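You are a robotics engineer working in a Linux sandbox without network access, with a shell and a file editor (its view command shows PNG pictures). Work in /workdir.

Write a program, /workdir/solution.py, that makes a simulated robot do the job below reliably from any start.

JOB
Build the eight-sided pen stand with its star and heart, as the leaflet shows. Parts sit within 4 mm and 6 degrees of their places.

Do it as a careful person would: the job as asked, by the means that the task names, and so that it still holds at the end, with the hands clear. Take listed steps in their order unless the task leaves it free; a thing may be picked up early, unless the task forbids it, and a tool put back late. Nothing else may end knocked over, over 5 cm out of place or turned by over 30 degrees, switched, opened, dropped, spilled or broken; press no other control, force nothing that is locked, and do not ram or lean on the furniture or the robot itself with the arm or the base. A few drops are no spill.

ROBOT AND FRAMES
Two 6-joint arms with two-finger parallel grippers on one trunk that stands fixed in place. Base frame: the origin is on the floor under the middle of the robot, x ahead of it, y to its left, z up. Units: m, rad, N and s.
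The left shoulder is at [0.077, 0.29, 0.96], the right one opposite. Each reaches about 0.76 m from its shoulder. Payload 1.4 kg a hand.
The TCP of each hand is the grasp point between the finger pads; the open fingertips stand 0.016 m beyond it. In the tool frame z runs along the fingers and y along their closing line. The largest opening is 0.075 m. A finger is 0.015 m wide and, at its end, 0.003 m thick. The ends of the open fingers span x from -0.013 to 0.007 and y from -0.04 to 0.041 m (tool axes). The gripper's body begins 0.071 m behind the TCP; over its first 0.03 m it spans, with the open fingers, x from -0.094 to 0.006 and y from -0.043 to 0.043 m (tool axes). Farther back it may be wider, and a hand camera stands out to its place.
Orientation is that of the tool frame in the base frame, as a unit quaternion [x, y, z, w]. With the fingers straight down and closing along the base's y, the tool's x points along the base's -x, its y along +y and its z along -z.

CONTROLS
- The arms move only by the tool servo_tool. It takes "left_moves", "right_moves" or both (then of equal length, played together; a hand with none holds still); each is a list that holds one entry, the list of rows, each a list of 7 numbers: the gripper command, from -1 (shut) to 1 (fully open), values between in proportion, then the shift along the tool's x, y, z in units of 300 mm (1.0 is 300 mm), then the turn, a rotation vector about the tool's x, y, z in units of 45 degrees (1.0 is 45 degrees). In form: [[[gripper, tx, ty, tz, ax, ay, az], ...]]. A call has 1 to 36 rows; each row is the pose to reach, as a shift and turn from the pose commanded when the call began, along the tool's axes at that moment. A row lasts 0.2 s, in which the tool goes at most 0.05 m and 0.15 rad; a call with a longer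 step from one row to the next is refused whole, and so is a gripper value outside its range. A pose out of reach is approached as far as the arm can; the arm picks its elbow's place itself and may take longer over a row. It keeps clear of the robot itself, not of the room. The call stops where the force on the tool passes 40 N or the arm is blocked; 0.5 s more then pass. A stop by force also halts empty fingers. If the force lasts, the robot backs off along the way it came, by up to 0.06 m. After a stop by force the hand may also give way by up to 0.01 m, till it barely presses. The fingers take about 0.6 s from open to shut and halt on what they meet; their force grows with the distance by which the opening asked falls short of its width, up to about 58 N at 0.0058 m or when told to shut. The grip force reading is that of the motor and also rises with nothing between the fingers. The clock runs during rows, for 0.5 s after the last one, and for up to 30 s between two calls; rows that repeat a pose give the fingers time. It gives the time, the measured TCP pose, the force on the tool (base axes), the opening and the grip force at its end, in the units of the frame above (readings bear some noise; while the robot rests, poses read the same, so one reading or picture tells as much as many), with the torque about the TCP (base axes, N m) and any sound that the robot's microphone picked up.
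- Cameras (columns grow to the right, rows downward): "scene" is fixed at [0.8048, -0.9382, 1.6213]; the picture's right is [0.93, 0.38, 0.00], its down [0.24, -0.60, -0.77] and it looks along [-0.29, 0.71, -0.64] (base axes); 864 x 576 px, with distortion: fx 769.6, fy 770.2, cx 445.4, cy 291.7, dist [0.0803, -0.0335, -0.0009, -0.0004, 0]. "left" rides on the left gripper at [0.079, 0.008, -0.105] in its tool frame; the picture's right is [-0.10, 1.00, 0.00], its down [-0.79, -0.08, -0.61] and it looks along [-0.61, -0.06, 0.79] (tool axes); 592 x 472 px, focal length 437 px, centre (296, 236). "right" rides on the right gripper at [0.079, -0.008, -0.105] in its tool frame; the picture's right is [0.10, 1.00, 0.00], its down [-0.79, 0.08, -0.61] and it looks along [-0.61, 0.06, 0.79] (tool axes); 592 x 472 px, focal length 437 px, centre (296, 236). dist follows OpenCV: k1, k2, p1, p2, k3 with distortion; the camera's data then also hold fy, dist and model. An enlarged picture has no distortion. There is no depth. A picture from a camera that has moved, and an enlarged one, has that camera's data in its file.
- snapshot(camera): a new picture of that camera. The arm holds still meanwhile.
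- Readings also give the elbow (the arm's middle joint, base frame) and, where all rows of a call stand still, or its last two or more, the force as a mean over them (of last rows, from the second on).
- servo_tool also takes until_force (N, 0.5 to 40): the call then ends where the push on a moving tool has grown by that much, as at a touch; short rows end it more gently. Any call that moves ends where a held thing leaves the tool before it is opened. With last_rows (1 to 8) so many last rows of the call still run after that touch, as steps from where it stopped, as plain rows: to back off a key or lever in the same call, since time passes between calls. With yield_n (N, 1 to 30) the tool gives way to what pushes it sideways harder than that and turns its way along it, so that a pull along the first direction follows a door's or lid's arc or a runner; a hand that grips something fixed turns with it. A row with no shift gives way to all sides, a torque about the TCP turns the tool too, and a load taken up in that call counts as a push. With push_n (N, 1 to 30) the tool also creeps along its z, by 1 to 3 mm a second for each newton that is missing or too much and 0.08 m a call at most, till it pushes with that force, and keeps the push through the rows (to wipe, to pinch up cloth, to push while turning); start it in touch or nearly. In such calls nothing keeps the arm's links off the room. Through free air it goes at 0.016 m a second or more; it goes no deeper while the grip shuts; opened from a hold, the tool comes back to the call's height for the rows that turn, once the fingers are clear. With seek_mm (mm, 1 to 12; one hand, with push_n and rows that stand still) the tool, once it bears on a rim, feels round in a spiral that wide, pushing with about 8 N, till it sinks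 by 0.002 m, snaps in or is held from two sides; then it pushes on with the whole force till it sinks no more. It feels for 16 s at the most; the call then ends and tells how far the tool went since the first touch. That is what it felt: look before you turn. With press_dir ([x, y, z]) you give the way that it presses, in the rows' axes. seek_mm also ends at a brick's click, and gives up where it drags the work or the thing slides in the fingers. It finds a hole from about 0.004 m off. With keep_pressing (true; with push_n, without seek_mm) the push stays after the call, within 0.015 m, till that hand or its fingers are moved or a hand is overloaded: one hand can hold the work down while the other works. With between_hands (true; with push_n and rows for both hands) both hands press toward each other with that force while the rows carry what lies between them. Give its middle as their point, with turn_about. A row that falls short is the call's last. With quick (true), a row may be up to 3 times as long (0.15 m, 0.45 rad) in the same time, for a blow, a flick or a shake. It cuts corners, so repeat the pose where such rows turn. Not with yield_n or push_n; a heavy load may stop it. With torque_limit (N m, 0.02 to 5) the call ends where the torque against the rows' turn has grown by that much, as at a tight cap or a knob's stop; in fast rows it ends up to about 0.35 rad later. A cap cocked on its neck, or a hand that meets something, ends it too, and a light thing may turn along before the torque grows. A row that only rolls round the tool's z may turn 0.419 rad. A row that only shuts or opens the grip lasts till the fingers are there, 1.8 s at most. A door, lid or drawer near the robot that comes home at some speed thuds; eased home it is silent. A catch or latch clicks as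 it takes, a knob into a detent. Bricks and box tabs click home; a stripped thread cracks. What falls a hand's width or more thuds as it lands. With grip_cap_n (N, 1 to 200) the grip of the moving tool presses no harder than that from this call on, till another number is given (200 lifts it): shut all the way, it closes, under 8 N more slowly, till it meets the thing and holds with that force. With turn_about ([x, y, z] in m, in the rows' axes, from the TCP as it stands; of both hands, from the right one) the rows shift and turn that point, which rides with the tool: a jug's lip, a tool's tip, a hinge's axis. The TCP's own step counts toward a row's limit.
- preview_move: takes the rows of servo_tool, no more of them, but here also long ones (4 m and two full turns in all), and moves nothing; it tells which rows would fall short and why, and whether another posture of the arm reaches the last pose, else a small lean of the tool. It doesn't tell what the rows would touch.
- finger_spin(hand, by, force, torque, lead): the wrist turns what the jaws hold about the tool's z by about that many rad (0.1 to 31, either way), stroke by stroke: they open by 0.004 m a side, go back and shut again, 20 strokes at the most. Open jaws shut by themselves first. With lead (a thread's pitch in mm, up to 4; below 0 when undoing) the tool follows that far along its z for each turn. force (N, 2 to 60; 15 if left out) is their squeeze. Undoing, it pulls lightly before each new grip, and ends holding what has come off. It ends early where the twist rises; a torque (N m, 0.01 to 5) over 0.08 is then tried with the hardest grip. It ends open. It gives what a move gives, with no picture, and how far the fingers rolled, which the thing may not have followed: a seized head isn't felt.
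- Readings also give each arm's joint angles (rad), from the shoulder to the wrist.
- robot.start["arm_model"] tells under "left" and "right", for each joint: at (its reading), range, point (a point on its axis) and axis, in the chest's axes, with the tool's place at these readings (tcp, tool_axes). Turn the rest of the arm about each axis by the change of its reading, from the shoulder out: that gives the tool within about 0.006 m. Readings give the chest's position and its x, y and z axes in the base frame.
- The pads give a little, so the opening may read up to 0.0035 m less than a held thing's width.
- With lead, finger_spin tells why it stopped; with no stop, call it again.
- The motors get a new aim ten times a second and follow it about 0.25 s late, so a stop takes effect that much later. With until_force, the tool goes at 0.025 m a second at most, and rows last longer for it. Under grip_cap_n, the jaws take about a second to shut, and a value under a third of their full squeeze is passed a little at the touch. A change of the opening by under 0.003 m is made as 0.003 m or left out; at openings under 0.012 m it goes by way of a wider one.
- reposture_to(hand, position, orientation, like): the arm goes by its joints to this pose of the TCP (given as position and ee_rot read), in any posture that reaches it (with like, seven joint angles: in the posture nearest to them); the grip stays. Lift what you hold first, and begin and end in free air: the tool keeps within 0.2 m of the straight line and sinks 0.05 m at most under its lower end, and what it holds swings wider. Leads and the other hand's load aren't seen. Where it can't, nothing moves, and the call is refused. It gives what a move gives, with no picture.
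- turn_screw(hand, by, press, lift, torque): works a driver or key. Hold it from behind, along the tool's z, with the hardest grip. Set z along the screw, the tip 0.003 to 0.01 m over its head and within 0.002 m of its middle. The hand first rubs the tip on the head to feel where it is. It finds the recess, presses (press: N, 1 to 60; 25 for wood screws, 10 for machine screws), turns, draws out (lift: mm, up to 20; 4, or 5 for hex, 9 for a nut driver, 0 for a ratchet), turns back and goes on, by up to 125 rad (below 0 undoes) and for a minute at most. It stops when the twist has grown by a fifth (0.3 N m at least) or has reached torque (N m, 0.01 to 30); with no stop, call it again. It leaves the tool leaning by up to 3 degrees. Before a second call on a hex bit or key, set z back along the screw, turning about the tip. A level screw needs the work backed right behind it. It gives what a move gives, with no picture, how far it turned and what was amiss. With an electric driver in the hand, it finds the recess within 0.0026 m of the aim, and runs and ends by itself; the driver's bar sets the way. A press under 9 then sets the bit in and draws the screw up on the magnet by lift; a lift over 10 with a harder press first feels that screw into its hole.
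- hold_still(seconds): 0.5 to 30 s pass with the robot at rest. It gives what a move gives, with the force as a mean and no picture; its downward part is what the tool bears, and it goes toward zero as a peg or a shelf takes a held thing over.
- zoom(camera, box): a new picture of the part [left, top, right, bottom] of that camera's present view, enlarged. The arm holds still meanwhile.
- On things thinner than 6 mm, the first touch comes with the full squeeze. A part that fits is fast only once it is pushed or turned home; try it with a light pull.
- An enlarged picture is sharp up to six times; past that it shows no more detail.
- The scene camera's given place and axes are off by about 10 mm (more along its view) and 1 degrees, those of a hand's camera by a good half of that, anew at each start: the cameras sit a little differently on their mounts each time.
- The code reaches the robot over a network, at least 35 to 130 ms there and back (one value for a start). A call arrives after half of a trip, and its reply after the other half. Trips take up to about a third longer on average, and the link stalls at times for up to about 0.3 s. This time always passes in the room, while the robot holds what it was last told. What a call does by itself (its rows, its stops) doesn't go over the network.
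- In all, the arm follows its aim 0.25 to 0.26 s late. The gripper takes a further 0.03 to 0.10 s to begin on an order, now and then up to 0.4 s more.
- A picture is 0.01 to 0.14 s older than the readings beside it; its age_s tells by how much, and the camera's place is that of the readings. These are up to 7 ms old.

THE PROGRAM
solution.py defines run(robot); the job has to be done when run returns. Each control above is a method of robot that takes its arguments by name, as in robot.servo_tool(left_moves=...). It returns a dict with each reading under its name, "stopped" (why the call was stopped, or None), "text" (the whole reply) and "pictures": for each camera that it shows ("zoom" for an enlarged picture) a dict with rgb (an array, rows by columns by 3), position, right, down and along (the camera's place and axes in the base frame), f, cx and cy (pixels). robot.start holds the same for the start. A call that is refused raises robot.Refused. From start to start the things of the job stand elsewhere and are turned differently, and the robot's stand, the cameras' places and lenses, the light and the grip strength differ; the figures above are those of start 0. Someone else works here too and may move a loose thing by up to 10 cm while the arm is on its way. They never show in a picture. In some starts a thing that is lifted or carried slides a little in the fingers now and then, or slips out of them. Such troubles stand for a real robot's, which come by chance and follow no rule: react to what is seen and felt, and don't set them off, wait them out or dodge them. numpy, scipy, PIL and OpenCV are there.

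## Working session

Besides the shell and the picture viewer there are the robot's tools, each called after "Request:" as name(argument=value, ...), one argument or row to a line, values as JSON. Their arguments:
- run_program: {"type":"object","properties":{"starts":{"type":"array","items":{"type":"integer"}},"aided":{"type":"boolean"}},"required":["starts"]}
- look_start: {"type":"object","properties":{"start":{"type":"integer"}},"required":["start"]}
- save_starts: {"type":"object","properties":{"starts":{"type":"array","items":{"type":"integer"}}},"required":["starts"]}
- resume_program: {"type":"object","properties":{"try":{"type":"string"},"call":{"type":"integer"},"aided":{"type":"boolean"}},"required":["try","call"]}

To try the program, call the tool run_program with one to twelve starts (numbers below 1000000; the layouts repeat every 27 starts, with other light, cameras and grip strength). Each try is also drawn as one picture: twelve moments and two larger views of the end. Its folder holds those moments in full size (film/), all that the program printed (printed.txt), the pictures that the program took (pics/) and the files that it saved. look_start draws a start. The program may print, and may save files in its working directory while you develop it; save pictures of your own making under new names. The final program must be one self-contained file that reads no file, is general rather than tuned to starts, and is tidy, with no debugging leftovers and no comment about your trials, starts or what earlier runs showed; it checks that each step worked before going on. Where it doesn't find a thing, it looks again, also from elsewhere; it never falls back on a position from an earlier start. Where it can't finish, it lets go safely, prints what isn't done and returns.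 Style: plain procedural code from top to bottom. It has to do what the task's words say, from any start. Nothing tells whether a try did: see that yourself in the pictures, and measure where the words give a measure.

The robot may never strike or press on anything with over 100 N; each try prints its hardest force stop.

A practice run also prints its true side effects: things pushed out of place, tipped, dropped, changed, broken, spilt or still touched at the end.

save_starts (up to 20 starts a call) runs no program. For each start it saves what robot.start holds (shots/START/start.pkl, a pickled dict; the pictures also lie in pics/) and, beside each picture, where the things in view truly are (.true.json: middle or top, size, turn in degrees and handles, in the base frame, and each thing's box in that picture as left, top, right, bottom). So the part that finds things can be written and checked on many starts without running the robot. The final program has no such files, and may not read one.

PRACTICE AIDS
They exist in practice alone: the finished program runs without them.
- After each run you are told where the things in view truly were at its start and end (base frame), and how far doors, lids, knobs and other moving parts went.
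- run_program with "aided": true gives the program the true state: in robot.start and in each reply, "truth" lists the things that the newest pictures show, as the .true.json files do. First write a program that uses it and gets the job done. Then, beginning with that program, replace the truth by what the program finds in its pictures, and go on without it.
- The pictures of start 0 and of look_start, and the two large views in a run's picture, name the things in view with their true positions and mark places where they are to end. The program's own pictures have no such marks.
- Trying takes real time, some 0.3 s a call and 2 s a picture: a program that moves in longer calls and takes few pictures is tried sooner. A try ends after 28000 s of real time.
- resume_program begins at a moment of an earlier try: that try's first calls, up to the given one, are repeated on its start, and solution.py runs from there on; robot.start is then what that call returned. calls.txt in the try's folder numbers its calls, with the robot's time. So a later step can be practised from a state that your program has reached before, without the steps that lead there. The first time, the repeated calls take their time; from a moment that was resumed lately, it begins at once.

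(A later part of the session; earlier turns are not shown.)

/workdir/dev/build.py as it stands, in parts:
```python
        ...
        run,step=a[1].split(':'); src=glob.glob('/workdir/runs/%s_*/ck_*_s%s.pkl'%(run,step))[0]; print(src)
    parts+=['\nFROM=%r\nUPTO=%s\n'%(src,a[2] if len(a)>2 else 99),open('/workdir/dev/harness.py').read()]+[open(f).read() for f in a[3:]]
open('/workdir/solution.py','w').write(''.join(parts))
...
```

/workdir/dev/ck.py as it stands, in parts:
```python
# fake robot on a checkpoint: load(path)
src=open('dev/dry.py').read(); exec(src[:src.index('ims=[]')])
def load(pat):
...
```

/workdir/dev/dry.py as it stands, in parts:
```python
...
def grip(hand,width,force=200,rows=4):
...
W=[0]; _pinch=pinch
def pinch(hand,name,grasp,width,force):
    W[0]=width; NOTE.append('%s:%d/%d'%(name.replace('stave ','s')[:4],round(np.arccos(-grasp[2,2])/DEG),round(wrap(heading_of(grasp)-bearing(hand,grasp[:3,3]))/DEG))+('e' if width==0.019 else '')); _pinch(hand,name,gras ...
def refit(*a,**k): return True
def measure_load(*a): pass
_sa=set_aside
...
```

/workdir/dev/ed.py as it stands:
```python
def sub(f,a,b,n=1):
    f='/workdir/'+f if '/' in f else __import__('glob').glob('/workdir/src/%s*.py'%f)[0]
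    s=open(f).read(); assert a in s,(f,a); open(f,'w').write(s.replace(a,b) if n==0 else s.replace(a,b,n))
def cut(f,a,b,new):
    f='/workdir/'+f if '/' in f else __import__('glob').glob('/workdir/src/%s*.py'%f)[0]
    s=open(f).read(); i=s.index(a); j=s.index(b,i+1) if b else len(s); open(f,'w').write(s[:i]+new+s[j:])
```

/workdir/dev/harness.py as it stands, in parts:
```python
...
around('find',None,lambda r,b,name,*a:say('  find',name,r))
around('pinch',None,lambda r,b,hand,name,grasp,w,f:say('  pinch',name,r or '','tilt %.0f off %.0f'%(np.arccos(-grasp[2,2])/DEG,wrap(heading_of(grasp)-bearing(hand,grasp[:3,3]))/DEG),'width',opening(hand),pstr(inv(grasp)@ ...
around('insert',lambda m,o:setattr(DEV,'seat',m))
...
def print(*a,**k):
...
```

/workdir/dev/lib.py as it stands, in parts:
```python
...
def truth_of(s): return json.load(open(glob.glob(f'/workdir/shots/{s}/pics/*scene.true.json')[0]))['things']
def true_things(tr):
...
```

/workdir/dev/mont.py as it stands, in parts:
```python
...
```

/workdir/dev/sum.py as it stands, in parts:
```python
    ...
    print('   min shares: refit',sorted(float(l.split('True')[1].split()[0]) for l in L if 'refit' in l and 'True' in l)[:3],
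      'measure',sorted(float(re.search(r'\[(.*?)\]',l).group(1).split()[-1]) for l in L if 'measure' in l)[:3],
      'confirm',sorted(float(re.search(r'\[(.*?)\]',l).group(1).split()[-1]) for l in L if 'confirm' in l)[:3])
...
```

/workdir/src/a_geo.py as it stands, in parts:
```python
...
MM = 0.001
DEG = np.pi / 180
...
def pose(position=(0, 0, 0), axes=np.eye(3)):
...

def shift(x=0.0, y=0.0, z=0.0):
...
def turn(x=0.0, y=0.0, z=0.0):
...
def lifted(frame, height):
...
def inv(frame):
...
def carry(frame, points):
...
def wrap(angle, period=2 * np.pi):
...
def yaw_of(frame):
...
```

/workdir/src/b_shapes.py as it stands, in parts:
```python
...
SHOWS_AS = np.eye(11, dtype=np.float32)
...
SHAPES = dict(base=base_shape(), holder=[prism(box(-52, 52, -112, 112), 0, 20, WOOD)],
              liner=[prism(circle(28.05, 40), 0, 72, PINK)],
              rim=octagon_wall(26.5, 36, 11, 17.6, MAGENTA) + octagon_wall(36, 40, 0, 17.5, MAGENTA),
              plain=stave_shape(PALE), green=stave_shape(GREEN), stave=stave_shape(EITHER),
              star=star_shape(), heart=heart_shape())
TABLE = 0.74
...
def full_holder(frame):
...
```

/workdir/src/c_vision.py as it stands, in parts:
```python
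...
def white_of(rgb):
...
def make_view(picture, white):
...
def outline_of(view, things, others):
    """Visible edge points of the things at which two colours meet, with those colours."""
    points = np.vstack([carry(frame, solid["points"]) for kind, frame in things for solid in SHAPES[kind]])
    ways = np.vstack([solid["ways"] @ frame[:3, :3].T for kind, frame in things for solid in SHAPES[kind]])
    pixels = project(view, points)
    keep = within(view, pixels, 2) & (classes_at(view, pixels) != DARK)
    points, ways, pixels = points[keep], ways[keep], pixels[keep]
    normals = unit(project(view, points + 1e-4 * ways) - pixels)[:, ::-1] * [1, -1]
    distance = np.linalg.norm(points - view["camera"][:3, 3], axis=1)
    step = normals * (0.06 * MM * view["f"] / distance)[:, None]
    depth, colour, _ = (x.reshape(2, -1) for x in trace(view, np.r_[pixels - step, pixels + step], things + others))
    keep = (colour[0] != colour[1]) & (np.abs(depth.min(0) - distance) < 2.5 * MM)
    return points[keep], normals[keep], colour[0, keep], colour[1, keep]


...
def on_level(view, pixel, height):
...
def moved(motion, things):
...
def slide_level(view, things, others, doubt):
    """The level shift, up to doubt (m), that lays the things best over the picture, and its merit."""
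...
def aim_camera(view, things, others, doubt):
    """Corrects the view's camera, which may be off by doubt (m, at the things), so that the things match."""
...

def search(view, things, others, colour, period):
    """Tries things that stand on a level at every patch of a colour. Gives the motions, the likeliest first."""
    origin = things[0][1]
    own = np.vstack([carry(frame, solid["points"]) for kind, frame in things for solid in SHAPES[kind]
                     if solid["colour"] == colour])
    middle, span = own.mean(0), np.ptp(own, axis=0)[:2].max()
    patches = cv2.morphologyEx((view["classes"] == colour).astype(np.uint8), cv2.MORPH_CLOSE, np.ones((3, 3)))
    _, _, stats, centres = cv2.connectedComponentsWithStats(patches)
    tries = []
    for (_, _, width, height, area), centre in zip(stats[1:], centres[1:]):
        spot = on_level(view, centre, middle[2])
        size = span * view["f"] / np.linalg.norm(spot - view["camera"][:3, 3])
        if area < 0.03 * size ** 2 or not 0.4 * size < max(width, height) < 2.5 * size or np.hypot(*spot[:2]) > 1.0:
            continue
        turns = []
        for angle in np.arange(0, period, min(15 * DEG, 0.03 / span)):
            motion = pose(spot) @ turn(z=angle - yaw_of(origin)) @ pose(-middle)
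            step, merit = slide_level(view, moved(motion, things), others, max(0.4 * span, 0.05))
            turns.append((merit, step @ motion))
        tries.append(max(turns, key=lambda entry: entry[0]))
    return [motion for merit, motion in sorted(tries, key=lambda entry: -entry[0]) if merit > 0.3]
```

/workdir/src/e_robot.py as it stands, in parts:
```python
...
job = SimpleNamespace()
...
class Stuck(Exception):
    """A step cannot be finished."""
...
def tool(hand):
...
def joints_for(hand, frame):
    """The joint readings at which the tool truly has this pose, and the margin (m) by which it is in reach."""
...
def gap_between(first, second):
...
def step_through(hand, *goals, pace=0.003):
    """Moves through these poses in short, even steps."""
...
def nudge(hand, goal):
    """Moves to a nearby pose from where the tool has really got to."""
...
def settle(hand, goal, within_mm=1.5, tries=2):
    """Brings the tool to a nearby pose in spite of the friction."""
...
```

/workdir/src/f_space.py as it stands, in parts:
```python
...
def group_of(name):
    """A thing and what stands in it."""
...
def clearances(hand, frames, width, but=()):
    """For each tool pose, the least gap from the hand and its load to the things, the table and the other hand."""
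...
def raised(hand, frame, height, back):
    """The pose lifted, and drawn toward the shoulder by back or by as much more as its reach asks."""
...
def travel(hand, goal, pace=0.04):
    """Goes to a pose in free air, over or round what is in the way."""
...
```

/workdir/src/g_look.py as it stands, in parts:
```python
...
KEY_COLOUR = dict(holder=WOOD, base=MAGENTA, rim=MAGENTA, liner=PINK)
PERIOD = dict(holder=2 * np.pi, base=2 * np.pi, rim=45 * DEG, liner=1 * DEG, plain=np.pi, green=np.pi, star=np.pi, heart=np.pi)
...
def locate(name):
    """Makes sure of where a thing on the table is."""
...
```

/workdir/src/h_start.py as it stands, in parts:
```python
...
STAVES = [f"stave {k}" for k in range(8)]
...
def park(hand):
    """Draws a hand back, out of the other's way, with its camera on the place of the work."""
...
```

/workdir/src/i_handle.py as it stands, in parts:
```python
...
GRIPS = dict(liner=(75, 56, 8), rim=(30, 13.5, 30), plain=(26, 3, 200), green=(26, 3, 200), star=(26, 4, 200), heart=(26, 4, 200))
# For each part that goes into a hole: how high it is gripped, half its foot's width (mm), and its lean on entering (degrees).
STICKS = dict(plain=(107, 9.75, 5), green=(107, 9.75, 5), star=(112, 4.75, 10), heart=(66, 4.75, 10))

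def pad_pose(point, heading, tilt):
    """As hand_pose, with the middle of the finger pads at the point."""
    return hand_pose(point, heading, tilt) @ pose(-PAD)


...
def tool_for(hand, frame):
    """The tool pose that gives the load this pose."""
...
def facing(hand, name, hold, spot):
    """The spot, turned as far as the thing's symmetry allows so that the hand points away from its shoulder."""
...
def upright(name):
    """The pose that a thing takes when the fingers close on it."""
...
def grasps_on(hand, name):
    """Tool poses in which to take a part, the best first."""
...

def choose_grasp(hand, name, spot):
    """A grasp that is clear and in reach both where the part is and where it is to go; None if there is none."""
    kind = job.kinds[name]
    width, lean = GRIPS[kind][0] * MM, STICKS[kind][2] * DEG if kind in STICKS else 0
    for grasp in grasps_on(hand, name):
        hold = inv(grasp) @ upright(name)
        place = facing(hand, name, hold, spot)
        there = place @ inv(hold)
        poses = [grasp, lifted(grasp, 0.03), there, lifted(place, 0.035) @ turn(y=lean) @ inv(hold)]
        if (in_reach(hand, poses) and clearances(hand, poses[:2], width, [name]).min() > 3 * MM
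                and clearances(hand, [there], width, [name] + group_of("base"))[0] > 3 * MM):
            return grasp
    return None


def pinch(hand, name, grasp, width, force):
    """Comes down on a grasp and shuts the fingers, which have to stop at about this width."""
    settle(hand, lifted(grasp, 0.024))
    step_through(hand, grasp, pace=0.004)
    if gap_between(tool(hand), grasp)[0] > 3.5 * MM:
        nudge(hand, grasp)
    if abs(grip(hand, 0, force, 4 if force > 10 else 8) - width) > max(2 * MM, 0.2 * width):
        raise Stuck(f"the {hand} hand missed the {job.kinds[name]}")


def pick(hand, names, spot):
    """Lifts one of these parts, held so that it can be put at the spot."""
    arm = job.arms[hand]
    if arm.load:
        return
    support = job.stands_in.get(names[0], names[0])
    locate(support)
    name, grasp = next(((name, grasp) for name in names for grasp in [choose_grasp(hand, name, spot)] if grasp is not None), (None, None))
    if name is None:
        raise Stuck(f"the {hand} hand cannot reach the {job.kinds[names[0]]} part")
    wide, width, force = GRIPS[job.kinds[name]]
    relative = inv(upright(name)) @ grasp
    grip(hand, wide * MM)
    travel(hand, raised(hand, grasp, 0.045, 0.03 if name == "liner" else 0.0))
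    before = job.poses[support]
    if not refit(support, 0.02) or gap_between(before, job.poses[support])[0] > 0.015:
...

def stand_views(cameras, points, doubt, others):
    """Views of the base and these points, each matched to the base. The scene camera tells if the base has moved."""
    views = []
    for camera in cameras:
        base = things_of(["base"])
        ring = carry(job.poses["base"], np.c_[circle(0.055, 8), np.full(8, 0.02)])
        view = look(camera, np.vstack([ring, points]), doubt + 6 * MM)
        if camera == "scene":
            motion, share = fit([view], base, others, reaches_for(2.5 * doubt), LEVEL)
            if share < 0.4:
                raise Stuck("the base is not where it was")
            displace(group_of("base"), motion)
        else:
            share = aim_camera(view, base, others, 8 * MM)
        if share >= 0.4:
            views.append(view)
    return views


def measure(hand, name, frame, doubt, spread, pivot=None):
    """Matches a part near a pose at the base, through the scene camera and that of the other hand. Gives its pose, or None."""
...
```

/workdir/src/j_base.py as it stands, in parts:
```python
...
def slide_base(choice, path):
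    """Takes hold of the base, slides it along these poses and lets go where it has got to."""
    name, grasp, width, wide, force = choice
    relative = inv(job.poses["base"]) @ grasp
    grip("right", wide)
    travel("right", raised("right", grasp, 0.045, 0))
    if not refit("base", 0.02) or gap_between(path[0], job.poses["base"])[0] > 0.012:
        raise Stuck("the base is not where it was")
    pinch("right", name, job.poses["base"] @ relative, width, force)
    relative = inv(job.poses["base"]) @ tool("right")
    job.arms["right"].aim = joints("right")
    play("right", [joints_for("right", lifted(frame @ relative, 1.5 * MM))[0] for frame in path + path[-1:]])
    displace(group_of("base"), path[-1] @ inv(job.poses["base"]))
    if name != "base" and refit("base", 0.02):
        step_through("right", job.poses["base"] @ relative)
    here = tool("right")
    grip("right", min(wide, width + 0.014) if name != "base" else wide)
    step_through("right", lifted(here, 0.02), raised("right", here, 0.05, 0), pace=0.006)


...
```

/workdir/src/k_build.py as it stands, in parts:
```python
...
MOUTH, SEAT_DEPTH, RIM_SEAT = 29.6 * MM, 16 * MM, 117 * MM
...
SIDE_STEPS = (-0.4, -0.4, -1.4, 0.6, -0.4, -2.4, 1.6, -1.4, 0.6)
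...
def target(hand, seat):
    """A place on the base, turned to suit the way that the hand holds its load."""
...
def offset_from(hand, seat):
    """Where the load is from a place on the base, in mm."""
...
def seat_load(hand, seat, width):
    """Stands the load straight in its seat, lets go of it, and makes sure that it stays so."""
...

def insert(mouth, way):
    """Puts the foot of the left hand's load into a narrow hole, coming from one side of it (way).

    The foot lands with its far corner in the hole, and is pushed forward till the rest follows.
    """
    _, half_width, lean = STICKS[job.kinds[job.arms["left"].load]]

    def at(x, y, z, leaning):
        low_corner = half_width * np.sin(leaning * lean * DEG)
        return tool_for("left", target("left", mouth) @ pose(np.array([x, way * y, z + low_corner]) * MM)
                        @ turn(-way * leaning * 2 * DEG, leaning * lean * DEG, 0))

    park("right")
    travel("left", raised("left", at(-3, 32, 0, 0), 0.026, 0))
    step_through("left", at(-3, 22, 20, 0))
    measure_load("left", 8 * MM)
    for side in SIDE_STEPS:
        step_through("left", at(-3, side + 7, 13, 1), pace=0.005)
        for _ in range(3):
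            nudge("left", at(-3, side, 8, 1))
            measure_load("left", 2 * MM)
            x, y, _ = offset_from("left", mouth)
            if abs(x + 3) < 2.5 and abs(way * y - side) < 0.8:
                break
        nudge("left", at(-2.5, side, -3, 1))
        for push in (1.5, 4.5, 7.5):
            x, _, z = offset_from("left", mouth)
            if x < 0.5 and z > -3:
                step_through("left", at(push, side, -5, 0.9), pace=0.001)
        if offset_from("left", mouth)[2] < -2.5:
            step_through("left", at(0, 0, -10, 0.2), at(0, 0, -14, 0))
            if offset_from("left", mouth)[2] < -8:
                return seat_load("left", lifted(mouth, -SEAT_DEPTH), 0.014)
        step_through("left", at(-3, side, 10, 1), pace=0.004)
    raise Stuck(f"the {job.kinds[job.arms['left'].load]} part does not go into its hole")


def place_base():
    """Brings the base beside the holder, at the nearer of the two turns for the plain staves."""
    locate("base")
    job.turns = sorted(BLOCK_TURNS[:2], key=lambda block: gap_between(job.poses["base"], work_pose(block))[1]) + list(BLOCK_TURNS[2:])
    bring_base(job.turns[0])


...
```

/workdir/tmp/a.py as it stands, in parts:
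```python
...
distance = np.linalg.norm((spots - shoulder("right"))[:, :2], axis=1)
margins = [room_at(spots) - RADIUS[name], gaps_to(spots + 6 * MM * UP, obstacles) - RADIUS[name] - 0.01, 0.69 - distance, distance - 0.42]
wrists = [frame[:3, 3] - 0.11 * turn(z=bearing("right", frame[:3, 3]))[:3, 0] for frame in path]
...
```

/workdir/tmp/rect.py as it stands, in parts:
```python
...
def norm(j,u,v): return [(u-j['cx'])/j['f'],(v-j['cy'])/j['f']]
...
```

View /workdir/tmp/m.png

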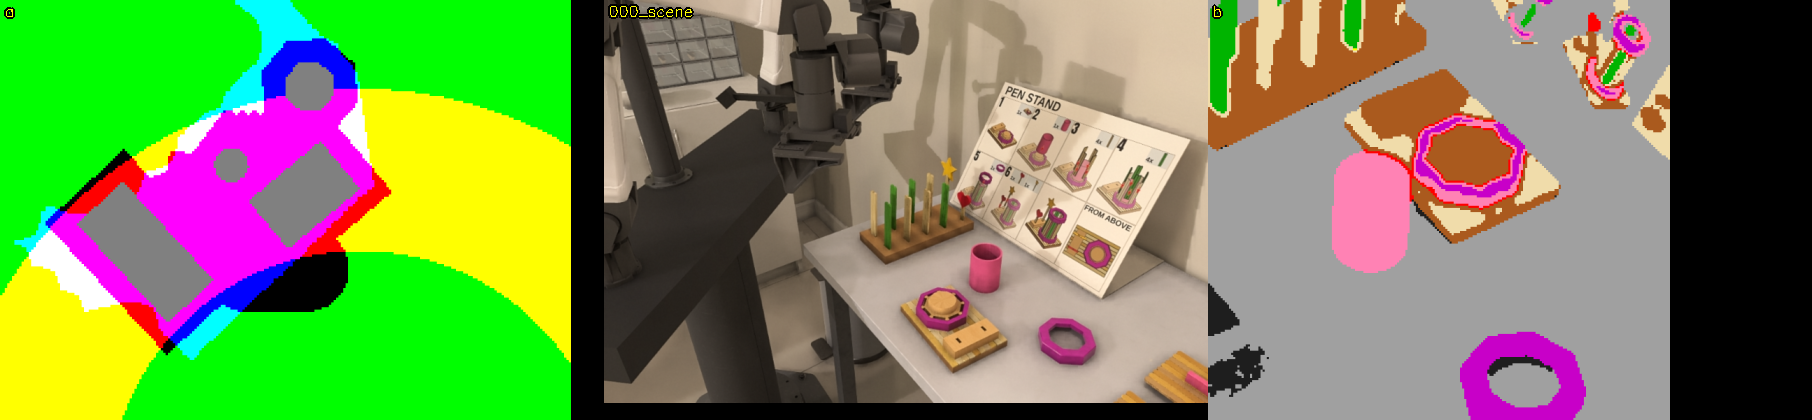

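```bash
cd /workdir && cat > tmp/e.py <<'E'
exec(open('dev/ed.py').read())
sub('c_','(np.abs(depth.min(0) - distance) < 2.5 * MM)','(np.abs(depth.min(0) - distance) < 4.5 * MM)')
cut('c_','def search(',None,'''def search(view, things, others, colour, period):
    """Tries things that rest on a level at every patch of a colour. Gives the motions, the likeliest first."""
    own = np.vstack([carry(frame, solid["points"]) for kind, frame in things for solid in SHAPES[kind]
                     if solid["colour"] == colour])
    middle, span = own.mean(0), np.ptp(own, axis=0)[:2].max()
    blur = min(span, 0.09) * view["f"] / 6
    density = cv2.GaussianBlur(SHOWS_AS[colour, view["classes"]], (0, 0), blur)
    peaks = (density >= cv2.dilate(density, np.ones((int(3 * blur) | 1,) * 2))) & (density > 0.12)
    tries = []
    for pixel in np.argwhere(peaks)[:, ::-1]:
        spot = on_level(view, pixel, middle[2])
        if spot[0] < 0.2 or np.hypot(*spot[:2]) > 0.9:
            continue
        turns = []
        for angle in np.arange(0, period, min(15 * DEG, 0.03 / span)):
            motion = pose(spot) @ turn(z=angle) @ pose(-middle)
            step, merit = slide_level(view, moved(motion, things), others, max(0.4 * span, 0.05))
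            turns.append((merit, step @ motion))
        tries.append(max(turns, key=lambda entry: entry[0]))
    return [motion for merit, motion in sorted(tries, key=lambda entry: -entry[0]) if merit > 0.3]
''')
sub('j_','''0.69 - distance, distance - 0.42]''','''0.69 - distance, distance - 0.42,
               carry(inv(job.poses["holder"]), spots)[:, 0]]''')
# grasps
cut('i_','# For each part that goes','def pad_pose','''# For each part that goes into a hole: how high it is gripped, half its foot's width (mm), its lean on entering
# (degrees, forward), and the opening to let go with (mm).
STICKS = dict(plain=(107, 9.75, 5, 14), green=(107, 9.75, 5, 14), star=(112, 4.75, -10, 26), heart=(66, 4.75, -10, 22))


''')
cut('i_','def choose_grasp','def stand_views','''def choose_grasp(hand, name, spot):
    """The grasp that is best clear and in reach both where the part is and where it is to go; None if there is none."""
    kind = job.kinds[name]
    width, lean = GRIPS[kind][0] * MM, STICKS[kind][2] * DEG if kind in STICKS else 0
    best, best_merit = None, 0
    for grasp in grasps_on(hand, name):
        hold = inv(grasp) @ upright(name)
        place = facing(hand, name, hold, spot)
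        poses = [grasp, lifted(grasp, 0.03), place @ inv(hold), lifted(place, 0.03) @ turn(y=lean) @ inv(hold)]
        slack = min(joints_for(hand, frame)[1] for frame in poses)
        gap = min(clearances(hand, poses[:2], width, [name]).min(),
                  clearances(hand, poses[2:], width, [name] + (group_of("base") if name in STAVES else [])).min())
        merit = min(slack, 0.02) + 2 * min(gap, 0.006)
        if slack > 6 * MM and gap > 2 * MM and merit > best_merit + 1 * MM:
            best, best_merit = grasp, merit
    return best


def pinch(hand, name, grasp, wide, width, force):
    """Comes down on a grasp with the fingers so wide, and shuts them; they have to stop at about this width."""
    support = job.stands_in.get(name, name)
    grip(hand, wide)
    travel(hand, raised(hand, grasp, 0.045, 0.03 if name == "liner" else 0.0))
    settle(hand, lifted(grasp, 0.026))
    before = job.poses[support]
    if not refit(support, 0.02) or gap_between(before, job.poses[support])[0] > 5 * MM:
        raise Stuck(f"the {job.kinds[support]} is not where it was")
    step_through(hand, grasp, pace=0.004)
    if gap_between(tool(hand), grasp)[0] > 3.5 * MM:
        nudge(hand, grasp)
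    if abs(grip(hand, 0, force, 4 if force > 10 else 8) - width) > max(2 * MM, 0.2 * width):
        raise Stuck(f"the {hand} hand missed the {job.kinds[name]}")


def pick(hand, names, spot):
    """Lifts one of these parts, held so that it can be put at the spot."""
    arm = job.arms[hand]
    if arm.load:
        return
    locate(job.stands_in.get(names[0], names[0]))
    name, grasp = next(((name, grasp) for name in names for grasp in [choose_grasp(hand, name, spot)] if grasp is not None), (None, None))
    if name is None:
        raise Stuck(f"the {hand} hand cannot reach the {job.kinds[names[0]]} part")
    wide, width, force = GRIPS[job.kinds[name]]
    pinch(hand, name, grasp, wide * MM, width * MM, force)
    off_centre = (inv(grasp) @ tool(hand))[1, 3]
    arm.load, arm.hold = name, shift(y=off_centre) @ inv(tool(hand)) @ upright(name)
    job.stands_in.pop(name, None)
    step_through(hand, lifted(grasp, 0.02), raised(hand, grasp, 0.04, 0), pace=0.006)


''')
cut('j_','''    relative = inv(job.poses["base"]) @ grasp
''','''    relative = inv(job.poses["base"]) @ tool("right")''','''    pinch("right", name, grasp, wide, width, force)
''')
sub('dev/harness.py','lambda r,b,hand,name,grasp,w,f:','lambda r,b,hand,name,grasp,*a:')
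sub('dev/dry.py','def pinch(hand,name,grasp,width,force):','def pinch(hand,name,grasp,wide,width,force):')
sub('dev/dry.py','_pinch(hand,name,grasp,width,force)','_pinch(hand,name,grasp,wide,width,force)')
sub('dev/dry.py','def measure_load(*a): pass','def measure(hand,name,frame,*a): return frame')
cut('k_','def insert','def place_base','''def insert(mouth, way):
    """Puts the foot of the left hand's load into a narrow hole, coming from one side of it (way).

    The part leans, lands with the low corner of its foot in the hole, and is pushed on till the rest follows.
    """
    _, half_width, lean, release = STICKS[job.kinds[job.arms["left"].load]]
    signs = np.array([np.sign(lean), way, 1])

    def at(x, y, z, leaning):
        low_corner = half_width * np.sin(leaning * abs(lean) * DEG)
        return tool_for("left", target("left", mouth) @ pose(signs * (x, y, z + low_corner) * MM)
                        @ turn(-way * leaning * 2 * DEG, leaning * lean * DEG, 0))

    def foot():
        return signs * offset_from("left", mouth)

    park("right")
    travel("left", raised("left", at(-3, 32, 0, 0), 0.026, 0))
    step_through("left", at(-3, 22, 20, 0))
    measure_load("left", 8 * MM)
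    for side in SIDE_STEPS:
        step_through("left", at(-3, side + 7, 13, 1), pace=0.005)
        for _ in range(3):
            nudge("left", at(-3, side, 8, 1))
            measure_load("left", 3 * MM)
            if abs(foot()[0] + 3) < 2.5 and abs(foot()[1] - side) < 0.8:
                break
        nudge("left", at(-2.5, side, -3, 1))
        for push in (1.5, 4.5, 7.5):
            if foot()[0] < 0.5 and foot()[2] > -3:
                step_through("left", at(push, side, -5, 0.9), pace=0.001)
        if foot()[2] > -3:
            step_through("left", at(1, side, -8, 0.6), pace=0.002)
        if foot()[2] < -2.5:
            step_through("left", at(0, 0, -10, 0.2), at(0, 0, -14, 0))
            if foot()[2] < -8:
                return seat_load("left", lifted(mouth, -SEAT_DEPTH), release * MM)
        step_through("left", at(-3, side, 10, 1), pace=0.004)
    raise Stuck(f"the {job.kinds[job.arms['left'].load]} part does not go into its hole")


''')
sub('dev/sum.py',"if 'measure' in l)","if '  measure' in l)")
E
python3 tmp/e.py; cat > tmp/b.py <<'E'
exec(open('dev/lib.py').read())
import multiprocessing as mp
def one(s):
    st=pickle.load(open(f'shots/{s}/start.pkl','rb')); pic=st['pictures']['scene']; TT=true_things(truth_of(s)); T=dict(TT)
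    v=make_view(pic,white_of(pic['rgb'])); aim_camera(v,TT,[],0.05); out=[]
    known=[]
    for n in ('holder','liner','base','rim'):
        t0=time.time(); th=full_holder(shift(z=TABLE)) if n=='holder' else [(n,shift(z=TABLE))]
        r=search(v,th,known,KEY_COLOUR[n],PERIOD[n])
        ok=[i for i,m in enumerate(r) if np.linalg.norm(((m@th[0][1])-T[n])[:3,3])<0.015 and abs(wrap(yaw_of(m)-yaw_of(T[n]),PERIOD[n]))<12*DEG]
        out.append('%s %s/%d %.0fs'%(n,ok[:1],len(r),time.time()-t0)); known+=full_holder(T[n]) if n=='holder' else [(n,T[n])]
    return s,out
for r in mp.Pool(4).map(one,range(20)): print(*r)
E
nproc; OMP_NUM_THREADS=1 python3 tmp/b.py
```

```text
2
0 ['holder [0]/4 16s', 'liner [0]/4 0s', 'base [0]/3 4s', 'rim [0]/3 0s']
1 ['holder [0]/4 16s', 'liner [0]/4 0s', 'base [0]/2 4s', 'rim [0]/3 0s']
2 ['holder [0]/3 15s', 'liner [0]/3 0s', 'base [0]/2 5s', 'rim [0]/2 0s']
3 ['holder [0]/3 14s', 'liner [0]/5 0s', 'base [0]/3 5s', 'rim [0]/2 0s']
4 ['holder [0]/2 13s', 'liner [0]/1 0s', 'base [0]/2 3s', 'rim [0]/3 0s']
5 ['holder [0]/7 18s', 'liner [0]/6 0s', 'base [0]/2 5s', 'rim [0]/2 0s']
6 ['holder [0]/4 17s', 'liner [0]/5 0s', 'base [0]/2 4s', 'rim [0]/2 0s']
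7 ['holder [0]/3 15s', 'liner [0]/1 0s', 'base [0]/2 4s', 'rim [0]/2 0s']
8 ['holder [0]/3 16s', 'liner [0]/3 0s', 'base [0]/3 5s', 'rim [0]/2 0s']
9 ['holder [0]/6 19s', 'liner [0]/4 0s', 'base [0]/3 5s', 'rim [0]/2 0s']
10 ['holder [0]/5 20s', 'liner [0]/3 0s', 'base [0]/1 3s', 'rim [0]/2 0s']
11 ['holder [0]/2 13s', 'liner [0]/3 0s', 'base []/1 3s', 'rim [0]/3 0s']
12 ['holder [0]/5 19s', 'liner [0]/3 0s', 'base [0]/3 6s', 'rim [0]/3 0s']
13 ['holder [0]/3 20s', 'liner [0]/3 0s', 'base [0]/4 4s', 'rim [0]/3 0s']
14 ['holder [0]/2 13s', 'liner [0]/2 0s', 'base [0]/2 5s', 'rim [0]/2 0s']
15 ['holder [0]/2 10s', 'liner [0]/2 0s', 'base [0]/2 3s', 'rim [0]/2 0s']
16 ['holder [0]/4 16s', 'liner [0]/4 0s', 'base [0]/2 3s', 'rim [0]/2 0s']
17 ['holder [0]/6 11s', 'liner [0]/3 0s', 'base [0]/2 3s', 'rim [0]/2 0s']
18 ['holder [0]/5 11s', 'liner [0]/2 0s', 'base [0]/2 2s', 'rim [0]/2 0s']
19 ['holder [0]/3 10s', 'liner [0]/4 0s', 'base [0]/2 3s', 'rim [0]/3 0s']
```

```bash
cd /workdir && for k in 0 1 2 3; do (OMP_NUM_THREADS=1 python3 dev/dry.py $(seq $((k*5)) $((k*5+4))) > tmp/dry$k.txt 2>&1 &) ; done; sleep 100; cat tmp/dry?.txt | cut -c1-260
```

```text
0 y40 base:35/61|line:45/0|s1:45/-11|s2:45/-16|s1:35/22e s4:45/-6|s7:45/-24|s2:35/-71e s0:45/-5|s3:45/-22|s1:35/70 s5:45/-12|s6:45/-19|rim:45/-24|star:35/-30|hear:70/-27 | [229, 2022] 18s
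1 y10 ASIDE line:45/0 base:35/0|line:45/0|s1:35/-6|s2:35/-12|s1:45/22e s4:35/1|s7:35/-20|s2:35/-71e s0:35/0|s3:35/-17|s2:35/68 s5:40/-6|s6:40/-13|rim:45/10|star:35/-26|hear:70/-23 | [241, 2133] 11s
2 y-30 base:35/0|line:45/0|s1:35/2|s2:35/-4|s1:45/22e s4:35/9|s7:35/-12|s2:35/-71e s0:35/8|s3:35/-10|s2:35/67 s5:40/2|s6:40/-5|rim:45/-6|star:35/-19|hear:70/-17 | [230, 2021] 7s
3 y-0 base:35/0|line:50/0|s1:35/-6|s2:35/-12|s2:35/-67 s4:35/0|s7:35/-20|s7:35/24e s0:35/0|s3:35/-18|s7:35/67 s5:40/-7|s6:40/-14|rim:45/5|star:35/-27|hear:70/-24 | [230, 2010] 9s
4 y-30 base:45/45|line:70/0|s1:40/-16|s2:45/-22|s2:45/35e s4:40/-12|s7:40/-29|s2:45/-61e s0:40/-11|s3:40/-26|s7:45/-14 s1:45/30 s5:45/-18|s6:45/-24|rim:45/-16|star:35/-35|hear:70/-31 | [241, 2132] 9s
5 y-20 ASIDE rim:55/14 base:40/0|line:45/0|s1:50/-5|s2:50/-10|s2:35/-62 s4:50/1|s7:50/-16|s7:35/29e s0:50/1|s3:50/-15|s7:35/71 s5:55/-5|s6:55/-11|rim:50/-9|star:40/-22 LIMIT(['insert', 'step_through'] [])|hear:70/-20 | [242, 2134] 17s
6 y-30 ASIDE line:50/0 base:35/0|line:50/0|s1:45/-9|s2:45/-14|s1:35/25e s4:45/-4|s7:45/-22|s2:35/-68e s0:45/-4|s3:45/-19|s2:35/71 s5:50/-10|s6:50/-16|rim:55/-4|star:35/-27 LIMIT(['insert', 'step_through'] [])|hear:70/-24 | [240, 2119] 13s
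7 y-30 base:35/46|line:65/0|s1:35/-6|s2:35/-12|s1:45/20e s4:35/1|s7:35/-20|s2:35/-73e s0:35/1|s3:35/-18|s2:35/66 s5:35/-7|s6:35/-14|rim:45/-11|star:35/-27|hear:70/-24 | [230, 2020] 9s
8 y20 base:35/0|line:55/0|s1:40/1|s2:40/-5|s2:35/-65 s4:40/7|s7:40/-11|s7:35/26e s0:40/6|s3:40/-10|s7:35/69 s5:45/1|s6:45/-5|rim:45/-20|star:35/-18|hear:70/-16 | [230, 1997] 9s
9 y-30 ASIDE line:45/0 base:50/0|line:45/0|s1:45/-7|s2:45/-13|s2:45/-59 s4:45/-2|s7:45/-20|s7:35/32e s0:45/-2|s3:45/-18|s2:45/-12 s4:45/36 s5:50/-8|s6:50/-14|rim:55/-13|star:35/-26|hear:70/-23 | [251, 2219] 9s
10 y-30 base:35/0|line:45/0|s1:35/-16|s2:35/-22|s2:45/28e s4:35/-12|s7:35/-30|s2:45/-63e s0:35/-10|s3:35/-27|s7:45/-16 s1:35/24 s5:40/-18|s6:40/-24|rim:45/-1|star:35/-36|hear:70/-32 | [241, 2113] 20s
11 y-20 ASIDE line:45/0 base:35/-15|line:45/0|s1:50/0|s2:50/-6|s2:35/-61 s4:50/5|s7:50/-12|s7:35/30e s0:50/5|s3:50/-11|s7:35/72 s5:60/-1|s6:60/-6|rim:45/16|star:45/-18 LIMIT(['insert', 'step_through'] [])|hear:70/-16 | [241, 2120] 12s
12 y10 ASIDE line:45/0 base:40/61 base:35/0|line:45/0|s1:40/3|s2:40/-3|s1:35/23e s4:40/10|s7:40/-9|s2:35/-70e s0:40/9|s3:40/-8|s1:45/71 s5:50/3|s6:50/-3|rim:50/-19|star:35/-16|hear:70/-14 | [250, 2212] 12s
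13 y-10 ASIDE line:45/0 base:35/61|line:45/0|s1:40/3|s2:40/-3|s1:35/21e s4:40/10|s7:40/-10|s2:35/-72e s0:40/8|s3:40/-9|s1:35/69 s5:45/3|s6:45/-3|rim:45/-25|star:35/-17|hear:70/-14 | [241, 2114] 10s
14 y-30 base:35/30|line:45/0|s1:45/1|s2:45/-5|s2:35/-63 s4:45/7|s7:45/-11|s7:35/28e s0:45/6|s3:45/-10|s7:35/71 s5:50/1|s6:50/-5|rim:45/-8|star:35/-18|hear:70/-16 | [229, 2005] 6s
15 y-30 ASIDE rim:45/-1 base:50/-15|line:45/0|s1:45/-5|s2:45/-11|s2:35/-62 s4:45/0|s7:45/-18|s7:35/29e s0:45/0|s3:45/-16|s7:35/72 s5:50/-6|s6:50/-12|rim:45/-1|star:35/-24|hear:70/-21 | [241, 2133] 20s
16 y20 ASIDE line:45/0 base:35/0|line:45/0|s1:40/3|s2:40/-3|s1:35/-69 s4:40/9|s7:40/-10|s7:35/24e s0:40/8|s3:40/-9|s4:35/70 s5:45/3|s6:45/-4|rim:45/7|star:35/-17|hear:70/-15 | [241, 2109] 12s
17 y-10 ASIDE line:45/0 base:35/0|line:45/0|s1:35/0|s2:35/-6|s2:35/-67 s4:35/8|s7:35/-13|s7:35/24e s0:35/7|s3:35/-12|s7:35/66 s5:40/1|s6:40/-6|rim:45/17|star:35/-20|hear:70/-18 | [241, 2119] 10s
18 y-30 base:40/0|line:60/0|s1:45/2|s2:45/-3|s2:35/-62 s4:45/8|s7:45/-10|s7:35/29e s0:45/7|s3:45/-9|s7:35/72 s5:55/2|s6:55/-4|rim:45/12|star:35/-16 LIMIT(['insert', 'step_through'] [])|hear:70/-14 | [229, 2009] 9s
19 y-10 base:35/0|line:45/0|s1:35/1|s2:35/-5|s1:35/-70 s4:35/8|s7:35/-12|s7:35/23e s0:35/7|s3:35/-11|s4:35/69 s5:45/1|s6:45/-5|rim:45/17|star:35/-19|hear:70/-16 | [230, 1979] 7s
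```

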